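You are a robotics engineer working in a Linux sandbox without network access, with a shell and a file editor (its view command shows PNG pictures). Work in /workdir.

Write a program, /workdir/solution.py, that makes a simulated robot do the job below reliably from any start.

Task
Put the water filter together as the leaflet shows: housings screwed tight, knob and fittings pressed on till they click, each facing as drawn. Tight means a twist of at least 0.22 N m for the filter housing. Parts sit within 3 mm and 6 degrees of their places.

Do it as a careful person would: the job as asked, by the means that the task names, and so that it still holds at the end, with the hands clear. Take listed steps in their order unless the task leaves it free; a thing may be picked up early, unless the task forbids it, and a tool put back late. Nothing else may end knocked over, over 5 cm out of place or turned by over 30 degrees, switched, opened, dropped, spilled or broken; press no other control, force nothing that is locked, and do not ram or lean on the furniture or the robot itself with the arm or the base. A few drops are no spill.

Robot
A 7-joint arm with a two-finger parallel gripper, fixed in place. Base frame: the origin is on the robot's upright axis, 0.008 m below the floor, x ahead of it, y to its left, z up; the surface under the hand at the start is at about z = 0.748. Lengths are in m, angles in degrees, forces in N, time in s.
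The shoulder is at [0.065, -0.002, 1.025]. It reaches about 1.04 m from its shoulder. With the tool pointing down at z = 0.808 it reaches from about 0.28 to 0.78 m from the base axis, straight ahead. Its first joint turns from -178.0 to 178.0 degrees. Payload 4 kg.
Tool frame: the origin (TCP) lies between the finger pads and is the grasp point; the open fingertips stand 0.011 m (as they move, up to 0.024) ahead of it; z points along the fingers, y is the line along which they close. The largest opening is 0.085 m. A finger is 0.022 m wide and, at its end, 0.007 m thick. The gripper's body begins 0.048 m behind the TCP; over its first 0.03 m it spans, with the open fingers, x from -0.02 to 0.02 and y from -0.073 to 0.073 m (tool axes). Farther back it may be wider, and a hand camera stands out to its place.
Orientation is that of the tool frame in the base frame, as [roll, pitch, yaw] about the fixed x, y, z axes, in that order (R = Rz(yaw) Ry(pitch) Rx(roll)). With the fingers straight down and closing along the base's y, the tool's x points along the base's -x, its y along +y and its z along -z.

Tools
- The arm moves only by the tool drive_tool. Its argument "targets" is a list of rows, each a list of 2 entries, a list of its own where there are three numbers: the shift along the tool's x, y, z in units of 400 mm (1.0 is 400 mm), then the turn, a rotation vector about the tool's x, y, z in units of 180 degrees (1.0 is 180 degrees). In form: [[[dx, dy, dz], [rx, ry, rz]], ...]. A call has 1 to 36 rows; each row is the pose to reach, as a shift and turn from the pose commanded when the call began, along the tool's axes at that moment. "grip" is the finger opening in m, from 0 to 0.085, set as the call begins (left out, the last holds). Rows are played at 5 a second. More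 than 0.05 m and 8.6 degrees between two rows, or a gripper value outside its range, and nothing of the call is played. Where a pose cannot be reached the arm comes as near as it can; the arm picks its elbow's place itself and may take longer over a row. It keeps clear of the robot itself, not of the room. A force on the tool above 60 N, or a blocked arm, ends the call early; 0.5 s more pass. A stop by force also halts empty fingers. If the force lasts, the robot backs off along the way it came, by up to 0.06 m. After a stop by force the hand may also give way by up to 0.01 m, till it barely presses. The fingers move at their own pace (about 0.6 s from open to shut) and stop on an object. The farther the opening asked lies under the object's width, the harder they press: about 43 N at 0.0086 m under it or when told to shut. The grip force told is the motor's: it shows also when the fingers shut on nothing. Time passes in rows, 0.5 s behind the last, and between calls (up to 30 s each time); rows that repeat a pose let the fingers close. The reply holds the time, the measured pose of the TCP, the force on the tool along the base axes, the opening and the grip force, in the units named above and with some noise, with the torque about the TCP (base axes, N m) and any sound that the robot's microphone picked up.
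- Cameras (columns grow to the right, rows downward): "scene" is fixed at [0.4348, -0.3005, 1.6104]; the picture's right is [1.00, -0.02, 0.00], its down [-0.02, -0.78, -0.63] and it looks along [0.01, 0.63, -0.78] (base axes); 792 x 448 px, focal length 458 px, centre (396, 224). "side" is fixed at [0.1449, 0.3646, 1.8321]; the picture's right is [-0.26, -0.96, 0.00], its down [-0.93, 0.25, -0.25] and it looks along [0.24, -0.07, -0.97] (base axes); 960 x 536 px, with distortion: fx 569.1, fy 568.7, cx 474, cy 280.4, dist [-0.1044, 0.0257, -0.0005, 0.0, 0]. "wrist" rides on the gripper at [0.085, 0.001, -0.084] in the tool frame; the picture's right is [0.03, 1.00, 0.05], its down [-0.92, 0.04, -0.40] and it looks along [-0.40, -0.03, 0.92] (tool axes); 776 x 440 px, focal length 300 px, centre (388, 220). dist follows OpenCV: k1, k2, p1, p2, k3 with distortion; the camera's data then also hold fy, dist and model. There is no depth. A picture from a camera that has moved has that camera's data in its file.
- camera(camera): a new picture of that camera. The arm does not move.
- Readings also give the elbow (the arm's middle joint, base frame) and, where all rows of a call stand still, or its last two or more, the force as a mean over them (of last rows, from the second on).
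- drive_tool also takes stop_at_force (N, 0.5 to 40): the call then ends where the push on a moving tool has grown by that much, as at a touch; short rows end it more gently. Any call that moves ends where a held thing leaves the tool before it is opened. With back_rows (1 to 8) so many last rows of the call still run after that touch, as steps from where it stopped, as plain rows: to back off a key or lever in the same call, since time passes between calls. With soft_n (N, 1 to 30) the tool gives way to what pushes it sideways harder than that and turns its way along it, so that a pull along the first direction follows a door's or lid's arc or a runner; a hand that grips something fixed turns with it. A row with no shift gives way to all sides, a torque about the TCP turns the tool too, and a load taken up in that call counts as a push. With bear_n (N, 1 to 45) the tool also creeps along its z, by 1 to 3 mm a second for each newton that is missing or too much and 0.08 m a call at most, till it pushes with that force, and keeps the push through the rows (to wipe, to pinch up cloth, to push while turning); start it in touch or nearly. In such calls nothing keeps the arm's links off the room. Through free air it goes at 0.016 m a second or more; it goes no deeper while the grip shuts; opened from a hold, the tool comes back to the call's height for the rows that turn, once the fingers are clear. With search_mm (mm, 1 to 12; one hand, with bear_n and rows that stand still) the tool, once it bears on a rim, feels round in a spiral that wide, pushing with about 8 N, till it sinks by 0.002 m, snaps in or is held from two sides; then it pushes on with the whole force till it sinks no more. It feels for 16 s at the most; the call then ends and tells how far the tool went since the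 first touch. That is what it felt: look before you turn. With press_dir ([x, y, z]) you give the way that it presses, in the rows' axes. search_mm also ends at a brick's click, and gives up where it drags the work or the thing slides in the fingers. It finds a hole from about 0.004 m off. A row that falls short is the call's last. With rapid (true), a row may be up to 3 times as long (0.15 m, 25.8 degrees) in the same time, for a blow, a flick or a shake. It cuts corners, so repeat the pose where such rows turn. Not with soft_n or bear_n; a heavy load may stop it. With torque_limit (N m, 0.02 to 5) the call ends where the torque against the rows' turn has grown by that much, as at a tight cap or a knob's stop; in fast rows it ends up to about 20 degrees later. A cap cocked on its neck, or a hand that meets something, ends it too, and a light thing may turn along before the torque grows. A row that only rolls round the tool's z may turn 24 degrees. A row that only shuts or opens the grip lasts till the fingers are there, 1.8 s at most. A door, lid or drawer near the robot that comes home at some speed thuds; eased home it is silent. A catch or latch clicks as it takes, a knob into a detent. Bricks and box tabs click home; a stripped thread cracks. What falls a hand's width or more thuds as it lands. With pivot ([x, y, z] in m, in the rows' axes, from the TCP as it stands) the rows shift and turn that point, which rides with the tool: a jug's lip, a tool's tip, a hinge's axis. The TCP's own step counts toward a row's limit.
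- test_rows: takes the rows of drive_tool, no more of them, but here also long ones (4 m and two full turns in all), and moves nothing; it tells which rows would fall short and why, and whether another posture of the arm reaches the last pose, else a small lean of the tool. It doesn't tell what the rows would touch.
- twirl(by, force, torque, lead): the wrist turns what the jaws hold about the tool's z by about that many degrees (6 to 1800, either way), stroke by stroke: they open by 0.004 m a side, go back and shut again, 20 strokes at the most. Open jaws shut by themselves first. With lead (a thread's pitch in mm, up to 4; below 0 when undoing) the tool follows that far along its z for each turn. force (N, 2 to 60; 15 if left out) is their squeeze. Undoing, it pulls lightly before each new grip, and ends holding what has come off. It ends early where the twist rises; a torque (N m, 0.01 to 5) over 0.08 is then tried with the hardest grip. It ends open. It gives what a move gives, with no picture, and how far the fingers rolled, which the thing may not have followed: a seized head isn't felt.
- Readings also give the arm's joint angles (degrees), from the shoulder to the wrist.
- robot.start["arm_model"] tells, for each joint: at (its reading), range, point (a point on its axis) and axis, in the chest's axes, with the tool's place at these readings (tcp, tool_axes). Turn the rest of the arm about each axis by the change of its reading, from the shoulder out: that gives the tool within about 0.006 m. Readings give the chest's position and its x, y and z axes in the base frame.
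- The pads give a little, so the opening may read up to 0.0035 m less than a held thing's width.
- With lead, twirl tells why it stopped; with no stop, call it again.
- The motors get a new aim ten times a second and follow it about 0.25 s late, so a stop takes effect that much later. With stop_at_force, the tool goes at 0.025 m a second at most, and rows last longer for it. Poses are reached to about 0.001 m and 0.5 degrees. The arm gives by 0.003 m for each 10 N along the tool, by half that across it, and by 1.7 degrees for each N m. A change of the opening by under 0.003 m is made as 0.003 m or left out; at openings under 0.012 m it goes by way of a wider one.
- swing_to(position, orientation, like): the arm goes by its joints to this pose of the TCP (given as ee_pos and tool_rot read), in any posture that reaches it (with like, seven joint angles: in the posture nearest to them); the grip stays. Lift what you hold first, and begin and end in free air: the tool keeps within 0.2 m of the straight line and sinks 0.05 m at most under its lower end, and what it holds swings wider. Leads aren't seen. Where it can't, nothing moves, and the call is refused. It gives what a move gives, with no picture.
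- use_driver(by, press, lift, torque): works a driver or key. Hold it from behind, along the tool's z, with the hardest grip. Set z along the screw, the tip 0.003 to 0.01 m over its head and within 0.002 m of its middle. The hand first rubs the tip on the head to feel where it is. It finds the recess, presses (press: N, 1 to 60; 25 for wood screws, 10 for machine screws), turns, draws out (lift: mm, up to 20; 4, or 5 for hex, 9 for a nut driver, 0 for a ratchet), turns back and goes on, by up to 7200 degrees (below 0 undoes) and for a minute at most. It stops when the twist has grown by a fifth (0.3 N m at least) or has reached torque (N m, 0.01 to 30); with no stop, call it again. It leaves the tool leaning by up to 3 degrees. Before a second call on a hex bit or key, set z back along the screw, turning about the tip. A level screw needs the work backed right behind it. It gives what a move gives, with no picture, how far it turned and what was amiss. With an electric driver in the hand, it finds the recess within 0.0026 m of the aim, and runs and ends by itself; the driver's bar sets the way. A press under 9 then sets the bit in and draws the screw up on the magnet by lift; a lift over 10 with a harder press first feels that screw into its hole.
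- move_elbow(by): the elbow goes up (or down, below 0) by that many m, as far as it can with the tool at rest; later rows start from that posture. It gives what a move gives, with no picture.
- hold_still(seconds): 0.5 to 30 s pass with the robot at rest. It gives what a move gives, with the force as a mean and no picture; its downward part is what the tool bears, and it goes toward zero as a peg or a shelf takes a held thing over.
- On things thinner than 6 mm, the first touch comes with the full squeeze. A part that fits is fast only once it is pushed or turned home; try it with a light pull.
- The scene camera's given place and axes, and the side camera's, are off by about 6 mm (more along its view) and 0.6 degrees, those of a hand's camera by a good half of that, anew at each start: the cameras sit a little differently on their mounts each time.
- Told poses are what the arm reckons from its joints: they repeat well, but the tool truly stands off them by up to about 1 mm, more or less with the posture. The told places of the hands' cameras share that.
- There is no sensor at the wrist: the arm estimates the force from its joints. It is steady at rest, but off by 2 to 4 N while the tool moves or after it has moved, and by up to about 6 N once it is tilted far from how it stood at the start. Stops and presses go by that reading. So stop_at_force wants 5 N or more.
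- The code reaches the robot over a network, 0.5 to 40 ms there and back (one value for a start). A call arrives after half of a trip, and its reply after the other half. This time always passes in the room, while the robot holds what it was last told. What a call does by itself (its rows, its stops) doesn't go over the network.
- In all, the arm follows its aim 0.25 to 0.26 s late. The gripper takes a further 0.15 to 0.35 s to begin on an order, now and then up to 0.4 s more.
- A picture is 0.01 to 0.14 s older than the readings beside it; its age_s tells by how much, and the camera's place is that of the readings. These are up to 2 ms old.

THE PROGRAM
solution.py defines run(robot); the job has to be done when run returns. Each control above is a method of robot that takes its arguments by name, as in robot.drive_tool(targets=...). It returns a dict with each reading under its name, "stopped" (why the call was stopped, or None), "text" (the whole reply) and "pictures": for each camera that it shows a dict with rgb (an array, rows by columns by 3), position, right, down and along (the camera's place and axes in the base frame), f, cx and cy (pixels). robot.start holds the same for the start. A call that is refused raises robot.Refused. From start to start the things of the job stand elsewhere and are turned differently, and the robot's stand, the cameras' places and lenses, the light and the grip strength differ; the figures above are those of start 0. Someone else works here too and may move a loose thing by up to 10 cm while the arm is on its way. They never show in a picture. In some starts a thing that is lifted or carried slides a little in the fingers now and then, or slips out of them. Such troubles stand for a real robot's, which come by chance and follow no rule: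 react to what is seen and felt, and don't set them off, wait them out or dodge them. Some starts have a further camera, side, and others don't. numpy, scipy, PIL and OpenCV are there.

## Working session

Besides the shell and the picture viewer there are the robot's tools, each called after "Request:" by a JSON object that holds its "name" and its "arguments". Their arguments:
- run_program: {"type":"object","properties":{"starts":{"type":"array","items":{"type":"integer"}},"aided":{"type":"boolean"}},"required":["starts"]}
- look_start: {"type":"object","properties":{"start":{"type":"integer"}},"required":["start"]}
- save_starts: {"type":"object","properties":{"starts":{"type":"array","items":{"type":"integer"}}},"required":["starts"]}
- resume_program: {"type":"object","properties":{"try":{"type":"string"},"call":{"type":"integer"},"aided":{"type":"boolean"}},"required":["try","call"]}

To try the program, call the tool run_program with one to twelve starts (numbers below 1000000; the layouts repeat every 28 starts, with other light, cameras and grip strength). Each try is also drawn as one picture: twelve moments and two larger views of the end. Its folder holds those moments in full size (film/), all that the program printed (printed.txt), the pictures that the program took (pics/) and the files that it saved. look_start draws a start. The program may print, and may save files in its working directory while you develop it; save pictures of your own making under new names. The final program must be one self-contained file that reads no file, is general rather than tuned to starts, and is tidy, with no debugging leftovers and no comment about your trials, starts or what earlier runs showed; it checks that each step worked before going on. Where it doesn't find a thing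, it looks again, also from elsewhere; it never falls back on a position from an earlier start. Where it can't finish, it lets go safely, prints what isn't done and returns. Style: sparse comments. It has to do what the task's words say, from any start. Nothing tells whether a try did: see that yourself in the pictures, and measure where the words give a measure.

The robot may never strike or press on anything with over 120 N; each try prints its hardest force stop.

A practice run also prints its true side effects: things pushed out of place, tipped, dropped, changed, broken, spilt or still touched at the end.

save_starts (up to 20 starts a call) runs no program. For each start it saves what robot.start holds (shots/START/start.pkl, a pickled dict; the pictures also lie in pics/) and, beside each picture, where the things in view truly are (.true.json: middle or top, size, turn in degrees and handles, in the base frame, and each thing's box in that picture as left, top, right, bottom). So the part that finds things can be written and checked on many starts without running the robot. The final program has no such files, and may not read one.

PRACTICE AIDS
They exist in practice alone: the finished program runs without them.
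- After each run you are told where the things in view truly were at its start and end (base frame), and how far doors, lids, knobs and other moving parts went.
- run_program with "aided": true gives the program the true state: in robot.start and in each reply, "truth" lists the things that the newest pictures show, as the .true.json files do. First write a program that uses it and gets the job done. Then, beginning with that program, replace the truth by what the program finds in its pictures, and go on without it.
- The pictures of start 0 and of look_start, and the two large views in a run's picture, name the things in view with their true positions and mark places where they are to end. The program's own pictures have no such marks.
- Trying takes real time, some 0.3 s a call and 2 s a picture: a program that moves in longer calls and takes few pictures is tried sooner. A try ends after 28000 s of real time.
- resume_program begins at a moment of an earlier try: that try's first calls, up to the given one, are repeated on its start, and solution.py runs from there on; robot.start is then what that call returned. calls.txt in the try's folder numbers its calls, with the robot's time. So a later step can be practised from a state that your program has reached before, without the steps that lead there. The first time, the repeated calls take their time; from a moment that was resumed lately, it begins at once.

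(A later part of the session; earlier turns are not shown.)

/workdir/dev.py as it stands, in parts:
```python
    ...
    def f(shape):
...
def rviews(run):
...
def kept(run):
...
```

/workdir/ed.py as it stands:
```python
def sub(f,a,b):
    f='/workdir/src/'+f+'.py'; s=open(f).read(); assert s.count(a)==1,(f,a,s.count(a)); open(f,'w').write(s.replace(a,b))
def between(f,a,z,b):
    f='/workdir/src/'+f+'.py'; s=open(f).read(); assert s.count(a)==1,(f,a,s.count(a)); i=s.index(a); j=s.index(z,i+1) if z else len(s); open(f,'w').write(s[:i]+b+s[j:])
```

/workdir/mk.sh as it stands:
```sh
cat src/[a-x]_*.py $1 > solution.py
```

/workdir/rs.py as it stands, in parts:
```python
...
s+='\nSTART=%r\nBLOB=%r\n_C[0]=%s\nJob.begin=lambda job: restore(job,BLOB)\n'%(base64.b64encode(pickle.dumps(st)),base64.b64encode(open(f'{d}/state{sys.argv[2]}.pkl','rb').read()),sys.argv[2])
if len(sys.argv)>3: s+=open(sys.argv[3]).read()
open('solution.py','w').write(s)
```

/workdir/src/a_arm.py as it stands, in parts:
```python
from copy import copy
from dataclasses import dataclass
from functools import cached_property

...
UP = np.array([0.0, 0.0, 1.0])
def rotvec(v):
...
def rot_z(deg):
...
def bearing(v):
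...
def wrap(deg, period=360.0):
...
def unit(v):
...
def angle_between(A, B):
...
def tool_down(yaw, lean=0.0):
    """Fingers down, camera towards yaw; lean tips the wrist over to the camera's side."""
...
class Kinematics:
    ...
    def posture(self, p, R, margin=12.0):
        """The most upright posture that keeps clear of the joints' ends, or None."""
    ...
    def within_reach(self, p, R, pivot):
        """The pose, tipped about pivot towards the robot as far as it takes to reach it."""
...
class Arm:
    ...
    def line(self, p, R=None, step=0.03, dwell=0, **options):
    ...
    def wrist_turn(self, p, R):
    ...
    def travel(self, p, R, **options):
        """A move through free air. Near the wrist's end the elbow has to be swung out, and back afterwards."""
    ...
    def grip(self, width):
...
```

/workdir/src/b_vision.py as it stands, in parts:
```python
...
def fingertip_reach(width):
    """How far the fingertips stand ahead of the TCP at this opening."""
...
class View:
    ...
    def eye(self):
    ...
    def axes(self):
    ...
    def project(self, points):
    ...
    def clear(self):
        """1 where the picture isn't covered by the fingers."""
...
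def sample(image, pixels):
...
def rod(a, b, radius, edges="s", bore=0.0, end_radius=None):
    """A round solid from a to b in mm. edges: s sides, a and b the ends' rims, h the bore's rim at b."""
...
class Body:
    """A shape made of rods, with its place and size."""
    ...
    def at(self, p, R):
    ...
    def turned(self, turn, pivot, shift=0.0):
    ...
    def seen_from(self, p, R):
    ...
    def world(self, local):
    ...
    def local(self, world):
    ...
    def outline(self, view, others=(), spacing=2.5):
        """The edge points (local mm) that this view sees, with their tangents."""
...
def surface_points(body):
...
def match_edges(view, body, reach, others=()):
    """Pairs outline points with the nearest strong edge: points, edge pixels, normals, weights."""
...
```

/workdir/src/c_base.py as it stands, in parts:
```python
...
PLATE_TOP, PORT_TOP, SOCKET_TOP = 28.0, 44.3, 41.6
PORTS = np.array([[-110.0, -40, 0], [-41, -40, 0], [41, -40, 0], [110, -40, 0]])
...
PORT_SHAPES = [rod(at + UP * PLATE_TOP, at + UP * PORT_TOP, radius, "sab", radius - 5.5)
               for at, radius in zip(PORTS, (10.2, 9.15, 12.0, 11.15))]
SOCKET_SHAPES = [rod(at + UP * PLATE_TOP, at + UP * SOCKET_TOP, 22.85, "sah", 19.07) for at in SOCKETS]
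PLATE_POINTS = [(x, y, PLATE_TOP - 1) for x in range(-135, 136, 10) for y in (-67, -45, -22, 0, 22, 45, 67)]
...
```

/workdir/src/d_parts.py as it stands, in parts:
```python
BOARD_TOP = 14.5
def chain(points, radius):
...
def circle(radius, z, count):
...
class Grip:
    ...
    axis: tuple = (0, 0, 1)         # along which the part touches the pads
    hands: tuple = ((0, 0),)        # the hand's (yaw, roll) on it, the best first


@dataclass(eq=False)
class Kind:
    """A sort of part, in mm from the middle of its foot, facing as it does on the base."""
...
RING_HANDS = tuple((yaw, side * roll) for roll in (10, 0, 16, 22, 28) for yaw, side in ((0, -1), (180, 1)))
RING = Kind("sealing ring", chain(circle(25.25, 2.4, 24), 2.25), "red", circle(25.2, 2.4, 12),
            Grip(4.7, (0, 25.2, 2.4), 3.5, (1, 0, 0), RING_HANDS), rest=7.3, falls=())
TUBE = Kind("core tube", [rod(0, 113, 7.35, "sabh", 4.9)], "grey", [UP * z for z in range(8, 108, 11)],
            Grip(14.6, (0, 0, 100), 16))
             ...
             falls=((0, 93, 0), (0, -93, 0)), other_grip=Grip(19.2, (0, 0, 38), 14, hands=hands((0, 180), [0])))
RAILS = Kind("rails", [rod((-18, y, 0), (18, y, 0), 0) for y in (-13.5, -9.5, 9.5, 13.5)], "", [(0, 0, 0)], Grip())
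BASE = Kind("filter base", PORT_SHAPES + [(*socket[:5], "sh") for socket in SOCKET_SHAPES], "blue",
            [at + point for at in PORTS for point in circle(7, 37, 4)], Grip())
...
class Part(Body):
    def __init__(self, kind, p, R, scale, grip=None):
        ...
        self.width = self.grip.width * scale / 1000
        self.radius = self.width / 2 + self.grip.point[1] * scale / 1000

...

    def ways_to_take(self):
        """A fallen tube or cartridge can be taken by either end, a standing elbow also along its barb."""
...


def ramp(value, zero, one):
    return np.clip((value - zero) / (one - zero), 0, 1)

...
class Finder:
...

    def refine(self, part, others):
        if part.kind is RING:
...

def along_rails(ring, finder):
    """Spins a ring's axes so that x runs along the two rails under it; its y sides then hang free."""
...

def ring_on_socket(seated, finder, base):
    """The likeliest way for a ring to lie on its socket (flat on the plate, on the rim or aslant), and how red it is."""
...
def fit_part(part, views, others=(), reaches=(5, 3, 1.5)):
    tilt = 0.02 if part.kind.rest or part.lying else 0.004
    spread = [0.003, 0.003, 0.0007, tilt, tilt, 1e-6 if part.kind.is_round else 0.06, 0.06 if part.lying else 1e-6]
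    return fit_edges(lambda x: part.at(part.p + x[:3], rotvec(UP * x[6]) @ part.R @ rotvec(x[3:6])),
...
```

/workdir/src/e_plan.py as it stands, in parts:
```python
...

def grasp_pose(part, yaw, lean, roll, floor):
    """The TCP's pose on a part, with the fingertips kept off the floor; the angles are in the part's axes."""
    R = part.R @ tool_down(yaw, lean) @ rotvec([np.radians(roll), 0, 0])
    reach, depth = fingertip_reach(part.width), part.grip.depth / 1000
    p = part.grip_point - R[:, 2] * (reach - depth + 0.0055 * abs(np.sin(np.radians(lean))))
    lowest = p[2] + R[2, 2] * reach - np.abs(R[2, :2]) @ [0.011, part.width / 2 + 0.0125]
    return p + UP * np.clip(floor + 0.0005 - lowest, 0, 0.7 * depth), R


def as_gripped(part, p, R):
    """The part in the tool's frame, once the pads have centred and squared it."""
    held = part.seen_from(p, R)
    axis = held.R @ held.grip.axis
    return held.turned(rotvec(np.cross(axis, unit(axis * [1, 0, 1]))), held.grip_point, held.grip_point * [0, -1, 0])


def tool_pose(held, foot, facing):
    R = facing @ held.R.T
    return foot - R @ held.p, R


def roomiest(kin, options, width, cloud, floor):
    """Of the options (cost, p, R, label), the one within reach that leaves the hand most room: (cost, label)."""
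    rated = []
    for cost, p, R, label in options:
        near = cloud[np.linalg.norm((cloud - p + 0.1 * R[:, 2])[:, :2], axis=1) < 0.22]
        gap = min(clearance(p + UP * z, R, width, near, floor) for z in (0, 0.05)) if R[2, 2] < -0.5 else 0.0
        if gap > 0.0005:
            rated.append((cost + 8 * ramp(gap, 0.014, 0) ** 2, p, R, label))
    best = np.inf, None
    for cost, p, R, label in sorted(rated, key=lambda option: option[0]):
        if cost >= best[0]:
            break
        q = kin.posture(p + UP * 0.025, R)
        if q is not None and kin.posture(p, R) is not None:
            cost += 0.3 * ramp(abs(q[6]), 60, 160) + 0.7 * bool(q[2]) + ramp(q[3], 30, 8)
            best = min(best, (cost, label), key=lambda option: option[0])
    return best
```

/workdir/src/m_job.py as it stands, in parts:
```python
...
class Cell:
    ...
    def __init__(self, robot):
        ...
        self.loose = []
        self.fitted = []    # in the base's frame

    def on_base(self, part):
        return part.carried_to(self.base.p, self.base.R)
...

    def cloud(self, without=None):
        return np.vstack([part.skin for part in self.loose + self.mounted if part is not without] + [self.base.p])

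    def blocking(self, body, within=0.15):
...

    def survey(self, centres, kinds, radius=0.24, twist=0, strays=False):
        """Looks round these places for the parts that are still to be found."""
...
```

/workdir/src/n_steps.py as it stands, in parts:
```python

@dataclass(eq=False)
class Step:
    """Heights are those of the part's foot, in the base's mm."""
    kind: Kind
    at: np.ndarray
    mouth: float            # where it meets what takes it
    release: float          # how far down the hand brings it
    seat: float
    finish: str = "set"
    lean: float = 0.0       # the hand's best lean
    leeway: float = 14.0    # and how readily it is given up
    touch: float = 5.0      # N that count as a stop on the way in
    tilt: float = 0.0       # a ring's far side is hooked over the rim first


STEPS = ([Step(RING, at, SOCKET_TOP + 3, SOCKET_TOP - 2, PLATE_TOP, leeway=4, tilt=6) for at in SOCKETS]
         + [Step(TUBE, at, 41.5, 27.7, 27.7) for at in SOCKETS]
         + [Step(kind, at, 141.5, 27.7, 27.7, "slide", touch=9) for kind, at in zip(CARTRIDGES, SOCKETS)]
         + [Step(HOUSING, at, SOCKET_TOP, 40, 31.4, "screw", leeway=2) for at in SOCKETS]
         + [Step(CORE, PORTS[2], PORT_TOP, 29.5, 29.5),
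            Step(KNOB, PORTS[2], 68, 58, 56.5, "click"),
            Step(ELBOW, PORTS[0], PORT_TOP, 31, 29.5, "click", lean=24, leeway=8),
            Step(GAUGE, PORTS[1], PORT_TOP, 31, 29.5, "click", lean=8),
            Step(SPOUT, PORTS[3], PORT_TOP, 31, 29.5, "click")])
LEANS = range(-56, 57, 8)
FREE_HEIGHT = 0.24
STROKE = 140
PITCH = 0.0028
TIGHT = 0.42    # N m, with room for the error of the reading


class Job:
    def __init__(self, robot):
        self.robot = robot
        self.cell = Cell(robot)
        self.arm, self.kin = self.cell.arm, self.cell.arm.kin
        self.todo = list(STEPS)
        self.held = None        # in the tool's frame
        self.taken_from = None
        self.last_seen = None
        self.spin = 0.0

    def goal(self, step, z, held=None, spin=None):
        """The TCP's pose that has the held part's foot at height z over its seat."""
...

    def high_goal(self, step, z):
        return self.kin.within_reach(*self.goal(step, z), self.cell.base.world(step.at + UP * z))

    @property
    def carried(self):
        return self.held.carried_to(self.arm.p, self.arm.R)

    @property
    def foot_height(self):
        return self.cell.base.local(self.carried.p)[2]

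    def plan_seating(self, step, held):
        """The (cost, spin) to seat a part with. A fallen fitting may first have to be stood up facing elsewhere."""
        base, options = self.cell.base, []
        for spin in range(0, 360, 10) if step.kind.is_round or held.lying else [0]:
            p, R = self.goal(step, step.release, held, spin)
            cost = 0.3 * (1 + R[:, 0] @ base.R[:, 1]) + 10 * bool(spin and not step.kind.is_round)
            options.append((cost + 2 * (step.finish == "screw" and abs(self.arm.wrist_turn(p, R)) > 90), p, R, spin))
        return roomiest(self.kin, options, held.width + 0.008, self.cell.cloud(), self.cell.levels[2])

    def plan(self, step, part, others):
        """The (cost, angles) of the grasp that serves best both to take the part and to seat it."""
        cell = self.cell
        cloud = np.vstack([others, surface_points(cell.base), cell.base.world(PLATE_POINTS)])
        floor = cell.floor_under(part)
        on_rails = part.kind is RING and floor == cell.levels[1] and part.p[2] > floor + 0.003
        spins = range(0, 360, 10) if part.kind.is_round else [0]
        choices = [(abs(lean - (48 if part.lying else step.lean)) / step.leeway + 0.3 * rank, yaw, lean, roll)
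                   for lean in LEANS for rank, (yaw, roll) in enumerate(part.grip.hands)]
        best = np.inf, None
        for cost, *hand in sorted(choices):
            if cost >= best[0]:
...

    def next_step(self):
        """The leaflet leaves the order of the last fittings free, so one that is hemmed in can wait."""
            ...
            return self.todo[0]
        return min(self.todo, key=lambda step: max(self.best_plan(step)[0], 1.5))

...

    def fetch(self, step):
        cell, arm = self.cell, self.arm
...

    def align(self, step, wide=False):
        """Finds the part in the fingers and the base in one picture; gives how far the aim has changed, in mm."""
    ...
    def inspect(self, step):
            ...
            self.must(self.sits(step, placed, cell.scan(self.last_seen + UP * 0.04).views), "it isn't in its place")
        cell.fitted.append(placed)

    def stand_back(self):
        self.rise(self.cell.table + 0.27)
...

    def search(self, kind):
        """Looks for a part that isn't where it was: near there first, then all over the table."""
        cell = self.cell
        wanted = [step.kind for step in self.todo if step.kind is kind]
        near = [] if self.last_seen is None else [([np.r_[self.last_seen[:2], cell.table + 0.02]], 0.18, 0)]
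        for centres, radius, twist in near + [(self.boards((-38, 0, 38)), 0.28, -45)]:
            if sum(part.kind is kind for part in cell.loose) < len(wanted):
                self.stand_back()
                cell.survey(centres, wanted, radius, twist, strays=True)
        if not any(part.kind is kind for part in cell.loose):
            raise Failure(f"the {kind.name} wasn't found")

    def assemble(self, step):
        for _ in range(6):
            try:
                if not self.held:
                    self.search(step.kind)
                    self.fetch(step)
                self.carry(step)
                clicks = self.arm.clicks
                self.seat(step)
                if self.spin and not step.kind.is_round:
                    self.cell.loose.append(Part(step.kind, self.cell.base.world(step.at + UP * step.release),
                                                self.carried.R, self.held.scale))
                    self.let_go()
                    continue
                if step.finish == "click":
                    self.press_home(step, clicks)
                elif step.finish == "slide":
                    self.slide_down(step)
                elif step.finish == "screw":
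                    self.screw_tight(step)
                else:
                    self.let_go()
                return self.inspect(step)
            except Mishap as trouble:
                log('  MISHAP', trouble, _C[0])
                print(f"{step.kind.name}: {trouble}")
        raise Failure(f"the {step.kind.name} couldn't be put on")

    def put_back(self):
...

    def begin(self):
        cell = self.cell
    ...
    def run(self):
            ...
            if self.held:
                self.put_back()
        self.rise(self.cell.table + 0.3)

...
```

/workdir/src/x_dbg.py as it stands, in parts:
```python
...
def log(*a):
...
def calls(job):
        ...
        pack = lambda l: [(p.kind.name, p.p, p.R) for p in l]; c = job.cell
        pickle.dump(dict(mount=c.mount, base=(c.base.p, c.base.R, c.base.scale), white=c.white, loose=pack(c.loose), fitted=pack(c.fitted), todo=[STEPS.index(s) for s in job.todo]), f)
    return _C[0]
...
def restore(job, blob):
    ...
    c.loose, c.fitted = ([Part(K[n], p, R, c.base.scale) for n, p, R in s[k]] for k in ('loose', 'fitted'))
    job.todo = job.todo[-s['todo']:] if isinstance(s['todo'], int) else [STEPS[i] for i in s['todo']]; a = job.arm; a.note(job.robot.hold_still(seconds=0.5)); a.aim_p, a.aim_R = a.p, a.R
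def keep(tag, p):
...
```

```bash
cd /workdir && cp -r src src_v19 && cat > e2.py <<'E'
from ed import *
sub('a_arm','from dataclasses import dataclass\n','from dataclasses import dataclass, replace\n')
sub('d_parts','''the best first

''','''the best first
    slope: float = -5.5             # what a lean of the hand adds to the depth, times its sine
    draw: float = 0.0               # how far a finger first draws the part along y, off its holder

''')
sub('d_parts','3.5, (1, 0, 0), RING_HANDS), rest','3.5, (1, 0, 0), RING_HANDS, slope=6, draw=7), rest')
sub('d_parts','''        self.radius = self.width''','''        self.opening = self.width + (0.015 if self.lying else 0.01)
        self.radius = self.width''')
between('d_parts','    def ways_to_take','def ramp','''    @property
    def middle(self):
        return (self.skin.min(0) + self.skin.max(0)) / 2

    @property
    def drawn(self):
        return self.at(self.world([0, self.grip.draw, 0]), self.R)

    def with_grip(self, grip):
        return Part(self.kind, self.p, self.R, self.scale, grip)

    def ways_to_take(self):
        """As (cost, part). A fallen tube or cartridge goes by either end, a standing elbow also along its barb."""
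        if self.lying and self.kind in (TUBE, *CARTRIDGES):
            across = unit(np.cross(self.R[:, 2], UP))
            return [(0, self), (0, self.turned(rotvec(across * np.pi), self.middle))]
        if self.kind is ELBOW and not self.lying:
            return [(0, self), (4, self.with_grip(ELBOW.other_grip))]
        return [(0, self)]

    def ways_to_shift(self):
        """Only to be moved, a long part can be taken anywhere."""
        if self.lying and self.kind in (TUBE, *CARTRIDGES, HOUSING):
            return [(abs(z - 52) / 40, self.with_grip(replace(self.grip, point=(0, 0, z)))) for z in (8, 30, 52, 74, 96)]
        return self.ways_to_take()


''')
sub('d_parts','''    def refine(self''','''    def clutter(self, points):
        seen = [(sample(view.clear, view.project(points)), sample(field, view.project(points)))
                for view, field in zip(self.views, self.fields)]
        return np.median([(clear @ np.linalg.norm(edges, axis=1) + 1) / (clear.sum() + 1) for clear, edges in seen])

    def refine(self''')
between('d_parts','def along_rails','def ring_on_socket','''def find_rails(ring, finder):
    """The pair of rails that a ring is laid out on."""
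    shifts, options = np.arange(-0.006, 0.0061, 0.001)[:, None], []
    for deg in range(0, 180, 4):
        rails = Part(RAILS, ring.p, rot_z(deg), ring.scale)
        scores = finder.edge_score(rails, shifts * rails.R[:, 1])
        options.append((scores.max(), rails.at(ring.p + shifts[scores.argmax()] * rails.R[:, 1], rails.R)))
    return max(options, key=lambda option: option[0])[1]


''')
sub('d_parts','''BASE = Kind(''','''RAIL_POINTS = [(x, y, z) for x in range(-32, 33, 4) for y in (-13.5, -9.5, 9.5, 13.5) for z in (0, -4)]
PEG_POINTS = circle(6, 10, 6)
BASE = Kind(''')
sub('d_parts','''    tilt = 0.02 if part.kind.rest or part.lying else 0.004
    spread = [0.003, 0.003, 0.0007, tilt''','''    free = part.lying and len(views) > 1
    tilt = 0.08 if free else 0.02 if part.kind.rest or part.lying else 0.004
    spread = [0.003, 0.003, 0.004 if free else 0.0007, tilt''')

between('e_plan','def grasp_pose','def as_gripped','''def grasp_pose(part, yaw, lean, roll, floor):
    """The TCP's pose on a part; the angles are in the part's axes. Near the floor it grips with the pads' low corner."""
    R = part.R @ tool_down(yaw, lean) @ rotvec([np.radians(roll), 0, 0])
    reach, aim = fingertip_reach(part.width), part.drawn.grip_point
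    p = aim - R[:, 2] * (reach - (part.grip.depth + part.grip.slope * abs(np.sin(np.radians(lean)))) / 1000)
    corner = p + R @ [-np.copysign(0.011, R[2, 0]), 0, reach]
    lift = max(0.0, floor + 0.0003 - corner[2] + abs(R[2, 1]) * (part.opening / 2 + 0.0075))
    share = 0.75 * ramp(lift, 0, 0.005) * ramp(abs(R[2, 0]), 0.03, 0.2)
    return p + UP * lift + share * (aim - corner) * [1, 1, 0], R


def way_in(part, p, R):
    """The TCP's way to a grasp. A finger dips into a ring and draws it clear of its rails before it goes deep."""
    if not part.grip.draw:
        return [p]
    draw = part.drawn.p - part.p
    inner = [(x, -np.copysign(part.opening / 2, draw @ R[:, 1]), fingertip_reach(part.opening)) for x in (-0.011, 0.011)]
    shallow = p + UP * max(0.0, -part.local(p + inner @ R.T)[:, 2].min() / 1000)
    return [shallow - draw, shallow + 0.2 * draw, shallow, p]


''')
sub('e_plan','held = part.seen_from(p, R)','held = part.drawn.seen_from(p, R)')
between('e_plan','def roomiest',None,'''def roomiest(kin, options, width, cloud, floor):
    """Of the options (cost, p, R, label), the one within reach that leaves the hand most room: (cost, label)."""
    best = np.inf, None
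    for cost, p, R, label in sorted(options, key=lambda option: option[0]):
        if cost >= best[0]:
            break
        if R[2, 2] > -0.5:
            continue
        near = cloud[np.linalg.norm((cloud - p + 0.1 * R[:, 2])[:, :2], axis=1) < 0.22]
        gap = min(clearance(p + UP * z, R, width, near, floor - 0.001) for z in (0, 0.05))
        cost += 8 * ramp(gap, 0.014, 0) ** 2
        q = kin.posture(p + UP * 0.025, R) if gap > 0.0005 and cost < best[0] else None
        if q is not None and kin.posture(p, R) is not None:
            cost += 0.3 * ramp(abs(q[6]), 60, 160) + 0.7 * bool(q[2]) + ramp(q[3], 30, 8)
            best = min(best, (cost, label), key=lambda option: option[0])
    return best
''')

sub('m_job','''        self.fitted = []    # in the base's frame
''','''        self.fitted = []    # in the base's frame
        self.holders = np.zeros((0, 3))     # points on the boards' rails and pegs
''')
between('m_job','    def survey',None,'''    def clear_spot(self):
        """The barest patch of table behind the base."""
        finder, patch = self.scan(self.base.world([0, 160, 0])), grid(0.07, 0.003)
        spots = [self.base.world([x, y, 0]) for x in range(-80, 81, 20) for y in (150, 170)]
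        log('   clutter', np.round([finder.clutter(spot + patch) for spot in spots], 3))
        return min(spots, key=lambda spot: finder.clutter(spot + patch) + 0.2 * np.linalg.norm(spot - self.base.p))

    def forget_moved(self, views, centre, radius):
        """Strikes off the parts near centre that aren't where they were; says whether there were any."""
        def is_gone(part):
            others = self.blocking(part)
            sight = [len(match_edges(view, part, 1, others)[0]) / (len(part.outline(view)[0]) + 10) for view in views]
            return sum(sight) > 0.6 and fit_part(part, views, others)[1] < 0.3

        gone = [part for part in self.loose if np.linalg.norm((part.p - centre)[:2]) < radius and is_gone(part)]
        if gone: log('   gone', [(part.kind.name, show(part)) for part in gone])
        self.loose = [part for part in self.loose if part not in gone]
        return bool(gone)

    def note_part(self, part, finder, on_holder):
        if part.kind is GAUGE and not dial_in_front(part, finder.views):
            part = part.spun(180)
        if on_holder and part.kind is RING:
            rails = find_rails(part, finder)
            log('     rails', rel(rails, part))
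            part = part.spun(bearing(rails.R[:, 0]) - bearing(part.R[:, 0]))
            self.holders = np.vstack([self.holders, rails.world(RAIL_POINTS)])
        elif on_holder:
            self.holders = np.vstack([self.holders, part.world(PEG_POINTS)])
        log('    ', show(part))
        self.loose.append(part)

    def survey(self, centres, kinds, radius=0.24, twist=0, strays=False):
        """Looks round these places for the parts that are still to be found."""
        finders = [(self.scan(centre, twist), centre) for centre in centres]
        for finder, centre in finders:
            self.forget_moved(finder.views, centre, 0.16)
        for kind in SEARCH_ORDER:
            wanted = kinds.count(kind) - sum(part.kind is kind for part in self.loose)
            if wanted <= 0:
                continue
            poses = standing_poses(kind, self.base.world(UP * (BOARD_TOP + kind.rest))[2])
            taken = [(part.p, part.radius + 0.003) for part in self.loose + self.mounted]
            if strays:
                poses += [pose for z in self.levels for pose in standing_poses(kind, z) + lying_poses(kind, z, self.base.scale)]
                taken += [(port, 0.018) for port in self.base.world(PORTS)]
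            else:
                taken += [(self.base.world([x, 0, 0]), 0.09) for x in (-85, 0, 85)]
            hits = [(*hit, finder) for finder, centre in finders for hit in finder.find(kind, poses, centre, radius, taken)]
            hits = [(*finder.refine(part, self.blocking(part)), finder)
                    for _, part, finder in sorted(hits, key=lambda hit: -hit[0])[:wanted + 3]]
            log(' ', kind.name, [round(hit[0], 2) for hit in hits], finders[-1][0].views[-1].tag)
            for score, part, finder in sorted(hits, key=lambda hit: -hit[0]):
                apart = all(np.linalg.norm(part.p - other.p) > max(0.02, 0.8 * (part.radius + other.radius)) for other in self.loose)
                if wanted and score > 0.12 and apart:
                    self.note_part(part, finder, not strays)
                    wanted -= 1
''')

s=open('src/n_steps.py').read()
head=s[:s.index('LEANS = range')]
head=head.replace('''    tilt: float = 0.0       # a ring's far side is hooked over the rim first
''','''    tilt: float = 0.0

    def for_grip(self, held):
        """A ring goes on aslant, with its far side hooked over the rim, as the finger inside it stops on the rim."""
        if self.kind is not RING:
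            return self
        fingertip = [(x, 0, fingertip_reach(held.width)) for x in (-0.011, 0.011)]
        under = np.clip(2.4 - held.local(fingertip)[:, 2].min(), 3.5, 10)
        release = SOCKET_TOP - 3.75 + under / 2
        return replace(self, tilt=np.degrees((under + 1.8) / 50.5), release=release, mouth=release + 5)
''').replace(', leeway=4, tilt=6)',', leeway=4)')
open('src/m_planner.py','w').write(head+'''

@dataclass
class Plan:
    cost: float = np.inf
    found: Part = None      # the part as it is listed
    part: Part = None       # the same, spun and with the grip to use
    hand: tuple = ()        # yaw, lean, roll
    target: object = None   # the spin to seat it with, or the part as it is to be laid aside


class Planner:
    """Chooses grasps that serve both to take a part and to put it where it goes."""

    def __init__(self, cell):
        self.cell, self.kin = cell, cell.arm.kin
        self.missed = []

    def seat_pose(self, step, held, z, spin):
        base = self.cell.base
        return tool_pose(held, base.world(step.at + UP * z), base.R @ rot_z(spin) @ rotvec([np.radians(step.tilt), 0, 0]))

    def seating(self, step, held):
        """The (cost, spin) to seat a part with. A fallen fitting may first have to be stood up facing elsewhere."""
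        cell, step, options = self.cell, step.for_grip(held), []
        for spin in range(0, 360, 10) if step.kind.is_round or held.lying else [0]:
            p, R = self.seat_pose(step, held, step.release, spin)
            cost = 0.3 * (1 + R[:, 0] @ cell.base.R[:, 1]) + 10 * bool(spin and not step.kind.is_round)
            options.append((cost + 2 * (step.finish == "screw" and abs(cell.arm.wrist_turn(p, R)) > 90), p, R, spin))
        return roomiest(self.kin, options, held.width + 0.008, cell.cloud(), cell.levels[2])

    def grip_cost(self, part, p, R):
        """A shallow bite, a holder under the fingers and an earlier miss all count against a grasp."""
        x, _, z = (part.drawn.grip_point - p) @ R
        bite = min(fingertip_reach(part.width) - z, 0.011 - abs(x))
        if bite < 0.0003 or R[2, 2] > -0.5:
            return np.inf
        holders = self.cell.holders[np.linalg.norm(self.cell.holders - p, axis=1) < 0.08]
        stations = (way_in(part, p, R)[0] + UP * 0.0012, part.opening), (p, part.opening), (p, part.width)
        gap = min(clearance(at, R, width, holders, 0) for at, width in stations)
        misses = sum(np.linalg.norm(p - at) < 0.008 and angle_between(R, rot) < 12 for at, rot in self.missed)
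        return 8 * ramp(bite, 0.003, 0) ** 2 + 3 * ramp(gap, 0.001, 0) + 7 * (gap == 0) + 3 * misses

    def cheapest(self, found, ways, leans, placing):
        """ways and leans are lists of (cost, choice); placing(part, held) gives the (cost, target) of what follows."""
        cell = self.cell
        cloud, floor = cell.cloud(found, with_base=True), cell.floor_under(ways[0][1])
        choices = [(way_cost + lean_cost + 0.3 * rank, part, (yaw, lean, roll)) for way_cost, part in ways
                   for lean_cost, lean in leans for rank, (yaw, roll) in enumerate(part.grip.hands)]
        best = Plan()
        for cost, part, hand in sorted(choices, key=lambda choice: choice[0]):
            if cost >= best.cost:
                break
            grasps = [(spun, *grasp_pose(spun, *hand, floor))
                      for spun in map(part.spun, range(0, 360, 10) if part.kind.is_round else [0])]
            options = [(self.grip_cost(spun, p, R), p, R, spun) for spun, p, R in grasps]
            taking, part = roomiest(self.kin, options, part.opening, cloud, floor)
            if cost + taking < best.cost:
                putting, target = placing(part, as_gripped(part, *grasp_pose(part, *hand, floor)))
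                if cost + taking + putting < best.cost:
                    best = Plan(cost + taking + putting, found, part, hand, target)
        return best

    def to_seat(self, step, found, as_it_lies=None):
        leans = [(abs(lean - 48) / 14 if found.lying else abs(lean - step.lean) / step.leeway, lean) for lean in range(-56, 57, 8)]
        return self.cheapest(found, (as_it_lies or found).ways_to_take(), leans, lambda _, held: self.seating(step, held))

    def to_spot(self, step, found, spot):
        """Moves a part that is awkward to take to a clear spot, turned so that it can be taken from there."""
        cell = self.cell
        shift = np.r_[(spot - found.middle)[:2], cell.table - found.skin[:, 2].min()]
        moves = [(rot_z(yaw), found.middle, shift) for yaw in range(0, 360, 30)]
        later = [self.to_seat(step, found, found.turned(*move)).cost for move in moves]
        log('   later', np.round(later, 1))

        def placing(part, held):
            laid = [part.turned(*move) for move in moves]
            options = [(cost, *tool_pose(held, there.p, there.R), there) for cost, there in zip(later, laid)]
            return roomiest(self.kin, options, part.opening, cell.cloud(found, with_base=True), cell.table)

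        leans = [(1.5 + abs(lean) / 20, lean + 90 * found.lying) for lean in range(-48, 49, 12)]
        return self.cheapest(found, found.ways_to_shift(), leans, placing)

    def direct(self, step):
        plans = [self.to_seat(step, found) for found in self.cell.loose if found.kind is step.kind]
        return min(plans, key=lambda plan: plan.cost, default=Plan())

    def choose(self, step):
        plan = self.direct(step)
        log('   direct', round(plan.cost, 2))
        if plan.part is None or (plan.part.lying and plan.cost > 4.5):
            spot = self.cell.clear_spot()
            plans = [self.to_spot(step, found, spot) for found in self.cell.loose if found.kind is step.kind]
            plan = min(plans + [plan], key=lambda each: each.cost)
        if plan.part is None:
            raise Failure(f"the {step.kind.name} can't be gripped where it is")
        log('   plan', round(plan.cost, 2), plan.hand, plan.part.grip.point, show(plan.part), show(plan.target) if isinstance(plan.target, Part) else plan.target)
        return plan
''')
open('src/n_steps.py','w').write('\n\n'+s[s.index('FREE_HEIGHT = '):])
sub('m_job','''    def cloud(self, without=None):
        return np.vstack([part.skin for part in self.loose + self.mounted if part is not without] + [self.base.p])
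''','''    def cloud(self, without=None, with_base=False):
        base = [surface_points(self.base), self.base.world(PLATE_POINTS)] if with_base else [self.base.p]
        return np.vstack([part.skin for part in self.loose + self.mounted if part is not without] + base)
''')
sub('n_steps','''        self.todo = list''','''        self.planner = Planner(self.cell)
        self.todo = list''')
between('n_steps','    def goal','    def high_goal','''    def goal(self, step, z):
        """The TCP's pose that has the held part's foot at height z over its seat."""
        return self.planner.seat_pose(step, self.held, z, self.spin)

''')
between('n_steps','    def plan_seating','    def next_step','')
sub('n_steps','self.best_plan(step)[0], 1.5','self.planner.direct(step).cost, 1.5')
between('n_steps','    def fetch','    def align','''    def sight(self, part, grasp, z, move, **options):
        """Brings the hand over a part, at height z, and finds the part anew from there."""
        p, R = grasp_pose(part, *grasp)
        above = np.r_[p[:2] - R[:2, 2] * (0.35 * (z - p[2]) + 0.02 * part.lying), z]
        self.must(move(*self.kin.within_reach(above, R, above), grip=part.opening, **options), "the way to it was blocked")
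        view = self.cell.look()
        seen, quality = fit_part(part, [view], self.cell.blocking(part))
        log('   look', view.tag, rel(seen, part), round(quality, 2))
        self.must(quality > 0.45, "it isn't where it was")
        return seen, view

    def fetch(self, plan):
        cell, arm = self.cell, self.arm
        cell.loose.remove(plan.found)
        self.last_seen = plan.part.middle
        grasp = (*plan.hand, cell.floor_under(plan.part))
        part, view = self.sight(plan.part, grasp, cell.table + FREE_HEIGHT, arm.travel)
        self.must(not cell.forget_moved([view], part.grip_point, 0.15), "a part beside it has moved")
        part, view = self.sight(part, grasp, part.skin[:, 2].max() + 0.04, arm.line, stop_at_force=14)
        if part.kind is GAUGE and not dial_in_front(part, [view]):
            cell.loose.append(part.spun(180))
            raise Mishap("it faces the other way")
        p, R = grasp_pose(part, *grasp)
        if not self.close_on(part, p, R, grasp[-1]):
            self.planner.missed.append((p, R))
            raise Mishap("the grip missed it")
        self.held, self.taken_from = as_gripped(part, arm.p, arm.R), part
        keep('held', self.held); keep('part', part)
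        way_out = part.R[:, 2] if part.R[2, 2] > 0.99 else UP
        self.must(arm.line(arm.aim_p + way_out * 0.022, step=0.006), "it didn't come up")

    def close_on(self, part, p, R, floor):
        """Goes down to the grasp and shuts the fingers; says whether they hold the part."""
        arm = self.arm
        way = way_in(part, p, R)
        if part.kind is RING and not clearance(p, R, part.opening, np.zeros((0, 3)), floor + 0.0006):
            way[-1] = p - UP * 0.001    # a ring this low is only caught with the fingertips on the floor
        if not arm.line(way[0] + UP * 0.025, R, stop_at_force=10):
            return False
        for point in way:
            if not arm.line(point, R, stop_at_force=8):
                say(arm, '   touch %.1f' % (1000 * (arm.p[2] - point[2])))
                if arm.p[2] > point[2] + 0.0025:
                    return False
                arm.line(arm.p + UP * 0.0005)
        arm.grip(0)
        say(arm, '   grip')
        caught = max(part.width - 0.0035, 0.6 * part.width) < arm.width < part.width + 0.0035
        if not caught:
            arm.grip(part.opening)
        return caught

    def lift_clear(self, least=0.0):
        """Lifts the held part over everything on the table; gives that height."""
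        top = max(self.cell.cloud(with_base=True)[:, 2].max() + 0.02, least)
        self.must(self.rise(self.arm.p[2] + top - self.carried.skin[:, 2].min(), self.carried.p), "it was held back")
        return top

    def set_down(self, there):
        arm = self.arm
        p, R = tool_pose(self.held, there.p, there.R)
        lift = UP * (self.lift_clear() - there.skin[:, 2].min())
        self.must(arm.travel(*self.kin.within_reach(p + lift, R, there.p + lift)), "the way was blocked")
        if arm.line(p + UP * 0.025, R, stop_at_force=10):
            arm.line(p - UP * 0.002, R, step=0.003, stop_at_force=6)
        say(arm, '   set down %.1f' % (1000 * (arm.p[2] - p[2])))
        self.last_seen = there.middle
        self.let_go()

    def carry(self, step):
        cell, arm = self.cell, self.arm
        z = cell.base.local(UP * self.lift_clear(cell.base.world(UP * (step.mouth + 20))[2]))[2]
        for _ in range(3):
            spin = self.planner.seating(step, self.held)[1]
            self.must(spin is not None, "there is no room for the hand")
            self.spin = spin
            p, R = self.high_goal(step, z)
            self.must(self.rise(p[2] - 0.01) and arm.travel(p, R), "the way to the base was blocked")
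            if self.align(step, wide=True) < 12:
                break
        self.must(arm.line(*self.high_goal(step, z)), "the way to the base was blocked")

''')
sub('n_steps','''        cell.fitted.append(placed)
''','''        cell.fitted.append(placed)
        self.last_seen = None
''')
between('n_steps','    def search','    def begin','''    def search(self, kind):
        """Looks for the parts that aren't where they were: near there first, then all over the table."""
        cell, wanted = self.cell, [step.kind for step in self.todo]
        if self.last_seen is not None and len(cell.loose) < len(wanted):
            self.stand_back()
            cell.survey([np.r_[self.last_seen[:2], cell.table + 0.02]], wanted, 0.18, strays=True)
        for twist in (-45, 0):
            if not any(part.kind is kind for part in cell.loose):
                self.stand_back()
                cell.survey(self.boards((-38, 0, 38)), wanted, 0.28, twist, strays=True)
        if not any(part.kind is kind for part in cell.loose):
            raise Failure(f"the {kind.name} wasn't found")

    def attempt(self, step):
        """Says whether the part is in its place, and not just better placed for the next grasp."""
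        if not self.held:
            self.search(step.kind)
            self.rise(self.cell.table + FREE_HEIGHT)
            plan = self.planner.choose(step)
            self.fetch(plan)
            if isinstance(plan.target, Part):
                self.set_down(plan.target)
                return False
        step = step.for_grip(self.held)
        self.carry(step)
        clicks = self.arm.clicks
        self.seat(step)
        if self.spin and not step.kind.is_round:
            self.cell.loose.append(Part(step.kind, self.cell.base.world(step.at + UP * step.release), self.carried.R, self.held.scale))
            self.let_go()
            return False
        if step.finish == "click":
            self.press_home(step, clicks)
        elif step.finish == "slide":
            self.slide_down(step)
        elif step.finish == "screw":
            self.screw_tight(step)
        else:
            self.let_go()
        self.inspect(step)
        return True

    def assemble(self, step):
        for _ in range(10):
            try:
                if self.attempt(step):
                    return
            except Mishap as trouble:
                log('  MISHAP', trouble, _C[0])
                print(f"{step.kind.name}: {trouble}")
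        raise Failure(f"the {step.kind.name} couldn't be put on")

''')
sub('n_steps','''                self.put_back()
''','''                with suppress(Mishap):
                    self.set_down(self.taken_from)
''')
sub('a_arm','from copy import copy\n','from contextlib import suppress\nfrom copy import copy\n')
sub('x_dbg',"dict(mount=c.mount,","dict(holders=c.holders, mount=c.mount,")
sub('x_dbg',"    job.todo = job.todo","""    c.holders = s['holders'] if 'holders' in s else np.vstack([p.world(RAIL_POINTS if p.kind is RING else PEG_POINTS) for p in (Part(K[n], p, R, c.base.scale) for n, p, R in pickle.loads(base64.b64decode(FIRST))['loose'])])
    job.todo = job.todo""")
E
python e2.py && python - <<'E'
s=open('/workdir/rs.py').read()
s=s.replace("if len(sys.argv)>3: s+=open(sys.argv[3]).read()","""first=min(glob.glob(d+'/state*.pkl'),key=lambda f:int(f.split('state')[-1][:-4]))
s+='FIRST=%r\\n'%base64.b64encode(open(first,'rb').read())
for a in sys.argv[3:]: s+=open(a).read() if a.endswith('.py') else a+'\\n'""")
open('/workdir/rs.py','w').write(s)
E
cat t22.py | head -30
```

```text
# offline planning on a stored state
from dev import *
class Rb: pass
for run in sys.argv[1:]:
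    r=Rb(); r.start=pickle.load(open(f'runs/{run}/start.pkl','rb')); r.start['pictures']['wrist']['rgb']=np.zeros((440,776,3),np.uint8)
    job=Job(r); c=job.cell; s=pickle.load(open(sorted(glob.glob(f'runs/{run}/state??.pkl'))[0],'rb')); K={k.name:k for k in SEARCH_ORDER}
    c.base=Body(PORT_SHAPES+SOCKET_SHAPES,*s['base']); c.table=c.base.p[2]; c.loose=[Part(K[n],p,R,c.base.scale) for n,p,R in s['loose']]
    for st in STEPS:
        t=time.time(); pl=[(*job.plan(st,p,c.cloud(p)),p) for p in c.loose if p.kind is st.kind]
        if not pl: continue
        cost,ang,p=min(pl,key=lambda x:x[0]); c.loose.remove(p); c.fitted.append(Part(st.kind,(st.at+UP*st.seat)*c.base.scale/1000,np.eye(3),c.base.scale))
        print(st.kind.name[:4],round(cost,1),ang and ang[1:],'%.0fs'%(time.time()-t),end='; ')
    print()
```

```bash
cd /workdir && cat >> dev.py <<'E'
K={k.name:k for k in SEARCH_ORDER}
def show(p): return '(%.0f,%.0f,%.1f y%d t%.1f)' % (*(p.p * 1000), bearing(p.R[:, 0]), np.degrees(np.arccos(min(1, p.R[2, 2]))))
def states(run): return sorted(int(f.split('state')[-1][:-4]) for f in glob.glob(f'/workdir/runs/{run}/state*.pkl'))
def offline(run,call=None):
    class Rb: pass
    r=Rb(); r.start=pickle.load(open(f'runs/{run}/start.pkl','rb')); r.start['pictures']['wrist']['rgb']=np.zeros((440,776,3),np.uint8)
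    job=Job(r); c=job.cell; ld=lambda n: pickle.load(open(f'runs/{run}/state{n}.pkl','rb')); s0=ld(states(run)[0]); s=ld(call) if call else s0
    c.base=Body(PORT_SHAPES+SOCKET_SHAPES,*s['base']); c.table=c.base.p[2]; c.white=s['white']; c.mount[:]=s['mount']
    mk=lambda l:[Part(K[n],p,R,c.base.scale) for n,p,R in l]
    c.loose,c.fitted=mk(s['loose']),mk(s['fitted']); job.todo=[STEPS[i] for i in s['todo']]
    c.holders=s['holders'] if 'holders' in s else np.vstack([p.world(RAIL_POINTS if p.kind is RING else PEG_POINTS) for p in mk(s0['loose'])])
    return job
E
cat > t22.py <<'E'
from dev import *
for run in sys.argv[2:]:
    job=offline(run); c=job.cell
    for st in STEPS[:int(sys.argv[1])]:
        t=time.time(); pl=job.planner.direct(st)
        if not pl.part: print(st.kind.name,'NONE'); continue
        c.loose.remove(pl.found); c.fitted.append(Part(st.kind,(st.at+UP*st.seat)*c.base.scale/1000,np.eye(3),c.base.scale))
        print(st.kind.name[:4],round(pl.cost,1),pl.hand,*([int(wrap(bearing(pl.part.R[:,0])-bearing(pl.found.R[:,0]))),round(job.planner.grip_cost(pl.part,*grasp_pose(pl.part,*pl.hand,c.levels[1])),1)] if st.kind is RING else []),'%.0fs'%(time.time()-t),end='; ')
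    print()
E
python t22.py 17 019_start88 019_start102; python t22.py 3 019_start90 019_start91 019_start93 019_start106
```

```text
seal 0.6 (180, 0, 10) 29 0.0 9s; seal 2.3 (180, 0, 16) 39 0.4 9s; seal 5.0 (0, -8, -10) 0 0.0 7s; core 0.2 (0, 0, 0) 1s; core 0.3 (0, 0, 0) 1s; core 0.8 (0, -8, 0) 1s; whit 0.8 (0, 0, 0) 0s; blac 0.8 (0, 0, 0) 0s; oran 0.8 (0, 0, 0) 0s; filt 0.2 (0, 0, 0) 0s; filt 0.3 (0, 0, 0) 0s; filt 0.3 (0, 0, 0) 0s; valv 0.8 (0, 8, 0) 0s; knob 1.1 (0, 0, 0) 0s; hose 1.4 (180, 32, 0) 0s; pres 0.5 (-90, 8, 0) 0s; spou 1.2 (90, -8, 0) 0s; 
seal 0.9 (0, 0, 0) 0 0.0 13s; seal 4.4 (0, -8, -10) -40 0.9 13s; seal 5.4 (180, 0, 16) 39 0.6 8s; core 0.3 (0, 0, 0) 1s; core 0.3 (0, 0, 0) 1s; core 0.8 (0, -8, 0) 1s; whit 0.8 (0, 0, 0) 0s; blac 0.8 (0, 0, 0) 0s; oran 0.8 (0, 0, 0) 0s; filt 0.4 (0, 0, 0) 0s; filt 0.4 (0, 0, 0) 0s; filt 0.3 (0, 0, 0) 0s; valv 0.9 (0, 8, 0) 0s; knob 1.0 (0, 0, 0) 0s; hose 5.4 (-90, 24, 0) 0s; pres 1.2 (-90, 8, 0) 0s; spou 0.6 (90, 0, 0) 0s; 
seal 0.7 (0, 0, -10) -30 0.0 7s; seal 2.4 (0, 0, -10) -19 0.0 7s; seal 3.8 (180, 0, 16) 40 0.6 5s; 
seal 1.5 (180, 0, 10) 29 1.0 6s; seal 2.1 (0, 0, -22) -29 0.0 6s; seal 3.7 (180, -8, 10) 39 0.0 4s; 
seal 0.3 (0, 0, -10) 0 0.0 1s; seal 0.7 (0, 0, -10) -29 0.0 1s; seal 1.2 (180, 0, 10) 29 0.0 1s; 
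seal 0.3 (0, 0, -10) 0 0.0 3s; seal 1.4 (0, 0, -10) 30 1.1 3s; seal 2.0 (0, 0, -16) 30 0.0 2s; 
```

```bash
cd /workdir && cat > t25.py <<'E'
from dev import *
import collections
tr=collections.defaultdict(list); fa=collections.defaultdict(list)
for run in ('019_start88','019_start90','019_start91','019_start102'):
    V,B,m=rviews(run); L=open(f'runs/{run}/log.txt').read().split('\n'); first=offline(run).cell.loose
    for i,l in enumerate(L):
        if ' call ' in l and l[0]!=' ':
            call=int(l.split()[-1]); c=offline(run,call).cell
            pl=[x for x in L[i:i+9] if x.startswith('   plan')][0]; at=np.array([float(x) for x in pl.split('(')[-1].split(' ')[0].split(',')])/1000
            v=V[int([x for x in L[i:i+9] if x.startswith('   look')][0].split()[1])]
            for p in first:
                if not 0.01<np.linalg.norm((p.p-at)[:2])<0.15: continue
                there=[q for q in c.loose if np.linalg.norm(q.p-p.p)<0.01]
                p=there[0] if there else p; o=c.blocking(p)
                sight=len(match_edges(v,p,1,o)[0])/(len(p.outline(v)[0])+10)
                if sight>0.6: (tr if there else fa)[p.kind.name].append(round(fit_part(p,[v],o)[1],2))
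for k in tr: print(k,len(tr[k]),np.sort(tr[k])[:4],'absent',len(fa[k]),np.sort(fa[k])[::-1][:4])
E
python t25.py
```

```text
sealing ring 7 [0.88 0.97 0.98 1.  ] absent 25 [0.02 0.   0.   0.  ]
core tube 29 [0.73 0.73 0.74 0.75] absent 34 [0.2  0.16 0.16 0.15]
white cartridge 2 [0.86 0.88] absent 5 [0.1  0.08 0.05 0.05]
orange cartridge 11 [0.9  0.91 0.92 0.95] absent 0 []
black cartridge 5 [0.94 0.94 0.94 0.98] absent 3 [0.09 0.09 0.07]
filter housing 7 [0.49 0.59 0.8  0.84] absent 17 [0.11 0.11 0.05 0.05]
valve core 8 [0.77 0.8  0.81 0.82] absent 16 [0.39 0.39 0.38 0.37]
pressure gauge 14 [0.59 0.7  0.72 0.74] absent 3 [0.17 0.15 0.05]
spout 6 [0.41 0.49 0.52 0.56] absent 0 []
knob 4 [0.79 0.79 0.81 0.87] absent 12 [0.06 0.03 0.02 0.  ]
hose elbow 11 [0.63 0.75 0.76 0.79] absent 1 [0.12]
```

```bash
cd /workdir && cat > t26.py <<'E'
from dev import *
vs=[];bs=[]
for run in ('019_start88','019_start91','019_start93','019_start106'):
    V,B,m=rviews(run); L=open(f'runs/{run}/log.txt').read().split('\n'); c=offline(run).cell
    ks=[x for x in kept(run) if x[0]=='part' and x[2]=='sealing ring'][1:]
    for x in ks:
        ring=Part(RING,x[3],x[4],B.scale); f=Finder([V[x[1]-1],V[x[1]]],c.white,B.scale)
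        r=find_rails(ring,f); print(rel(r,ring))
        vs.append(V[x[1]]); bs.append([Body([rod((-32,y,0),(32,y,0),0) for y in (-13.5,-9.5,9.5,13.5)],r.p,r.R,r.scale)])
draw(vs,bs,size=300,pad=14)
E
python t26.py
```

```text
2.4,1.8,0.0/-0.3,0.0,2.0
-3.2,-2.5,0.0/-0.4,0.3,-18.0
-1.6,-2.5,0.0/-0.1,0.6,4.0
1.6,2.5,0.0/0.2,0.6,28.0
-2.2,-2.0,0.0/0.3,0.2,0.0
-0.7,-0.7,0.0/-0.5,0.3,-10.0
0.7,0.7,0.0/0.1,0.1,4.0
0.0,0.0,0.0/0.2,-0.1,-2.0
```

View /workdir/v/z.png

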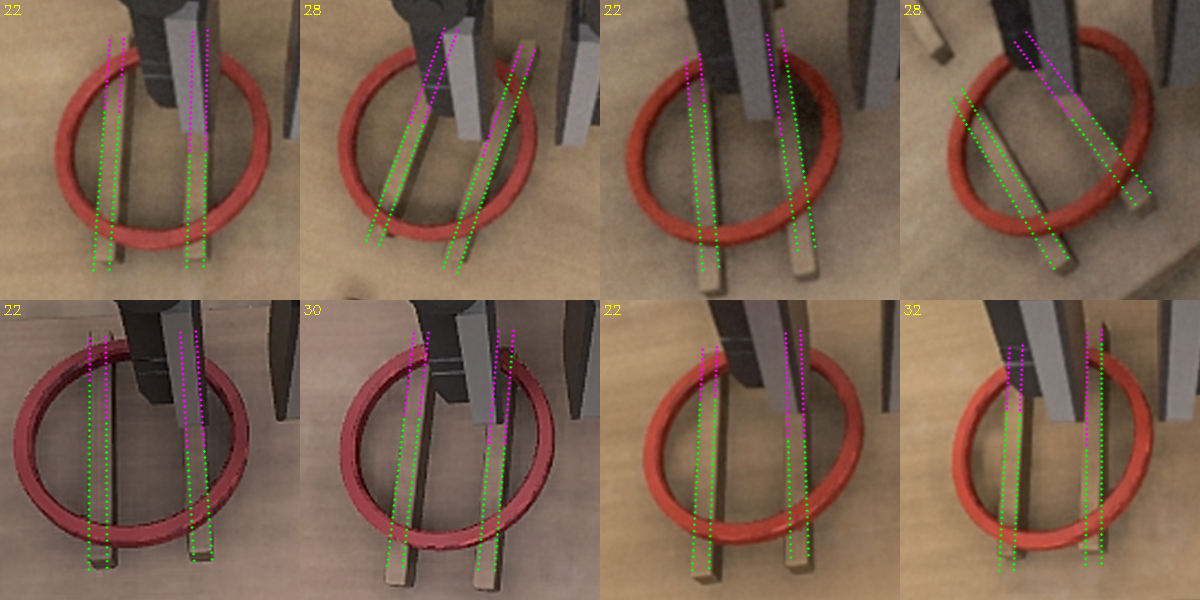

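```bash
cd /workdir && cat > e2.py <<'E'
from ed import *
sub('d_parts','''RAILS = Kind("rails", [rod((-18, y, 0), (18, y, 0), 0) for y in (-13.5, -9.5, 9.5, 13.5)], "", [(0, 0, 0)], Grip())''',
'''RAILS = Kind("rails", [edge for y in (-13.5, 9.5) for edge in
                       chain([(-32, y, 0), (32, y, 0), (32, y + 4, 0), (-32, y + 4, 0), (-32, y, 0)], 0)], "", [(0, 0, 0)], Grip())''')
sub('d_parts','for x in range(-32, 33, 4) for y','for x in range(-34, 35, 4) for y')
between('d_parts','    shifts, options = np.arange(-0.006','    return max(options, key=lambda option: option[0])[1]','''    shifts, options = grid(0.006, 0.001), []
    for deg in range(0, 180, 2):
        rails = Part(RAILS, ring.p, rot_z(deg), ring.scale)
        scores = finder.edge_score(rails, shifts)
        options.append((scores.max(), rails.at(ring.p + shifts[scores.argmax()], rails.R)))
''')
E
python e2.py; cat > t26.py <<'E'
from dev import *
vs=[];bs=[]
for run in ('019_start88','019_start91','019_start93','019_start106'):
    V,B,m=rviews(run); c=offline(run).cell
    ks=[x for x in kept(run) if x[0]=='part' and x[2]=='sealing ring'][1:]; f=Finder(V[11:15],c.white,B.scale)
    for x in ks:
        ring=Part(RING,x[3],x[4],B.scale); t=time.time()
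        r=find_rails(ring,f); print(rel(r,ring),round(time.time()-t,1))
        vs.append(V[x[1]]); bs.append([r])
draw(vs,bs,size=220,pad=14)
E
python t26.py
cat > one.py <<'E'
_asm = Job.assemble
_left = [1]
def assemble(self, step):
    _asm(self, step); _left[0] -= 1
    if not _left[0]: raise SystemExit
Job.assemble = assemble
E
python rs.py 019_start106 109 one.py
```

```text
5.0,-2.0,0.0/-0.3,0.0,2.0 0.7
-6.0,-6.0,0.0/-0.4,0.3,-18.0 0.4
-6.0,-4.0,0.0/-0.0,0.6,2.0 0.7
0.0,-2.0,0.0/0.2,0.6,28.0 0.8
-5.0,-6.0,0.0/0.3,0.2,0.0 0.6
-6.0,-2.0,0.0/-0.5,0.3,-10.0 0.7
-3.0,-2.0,0.0/0.1,0.1,2.0 0.8
0.0,-6.0,0.0/0.2,-0.1,-2.0 0.7
```

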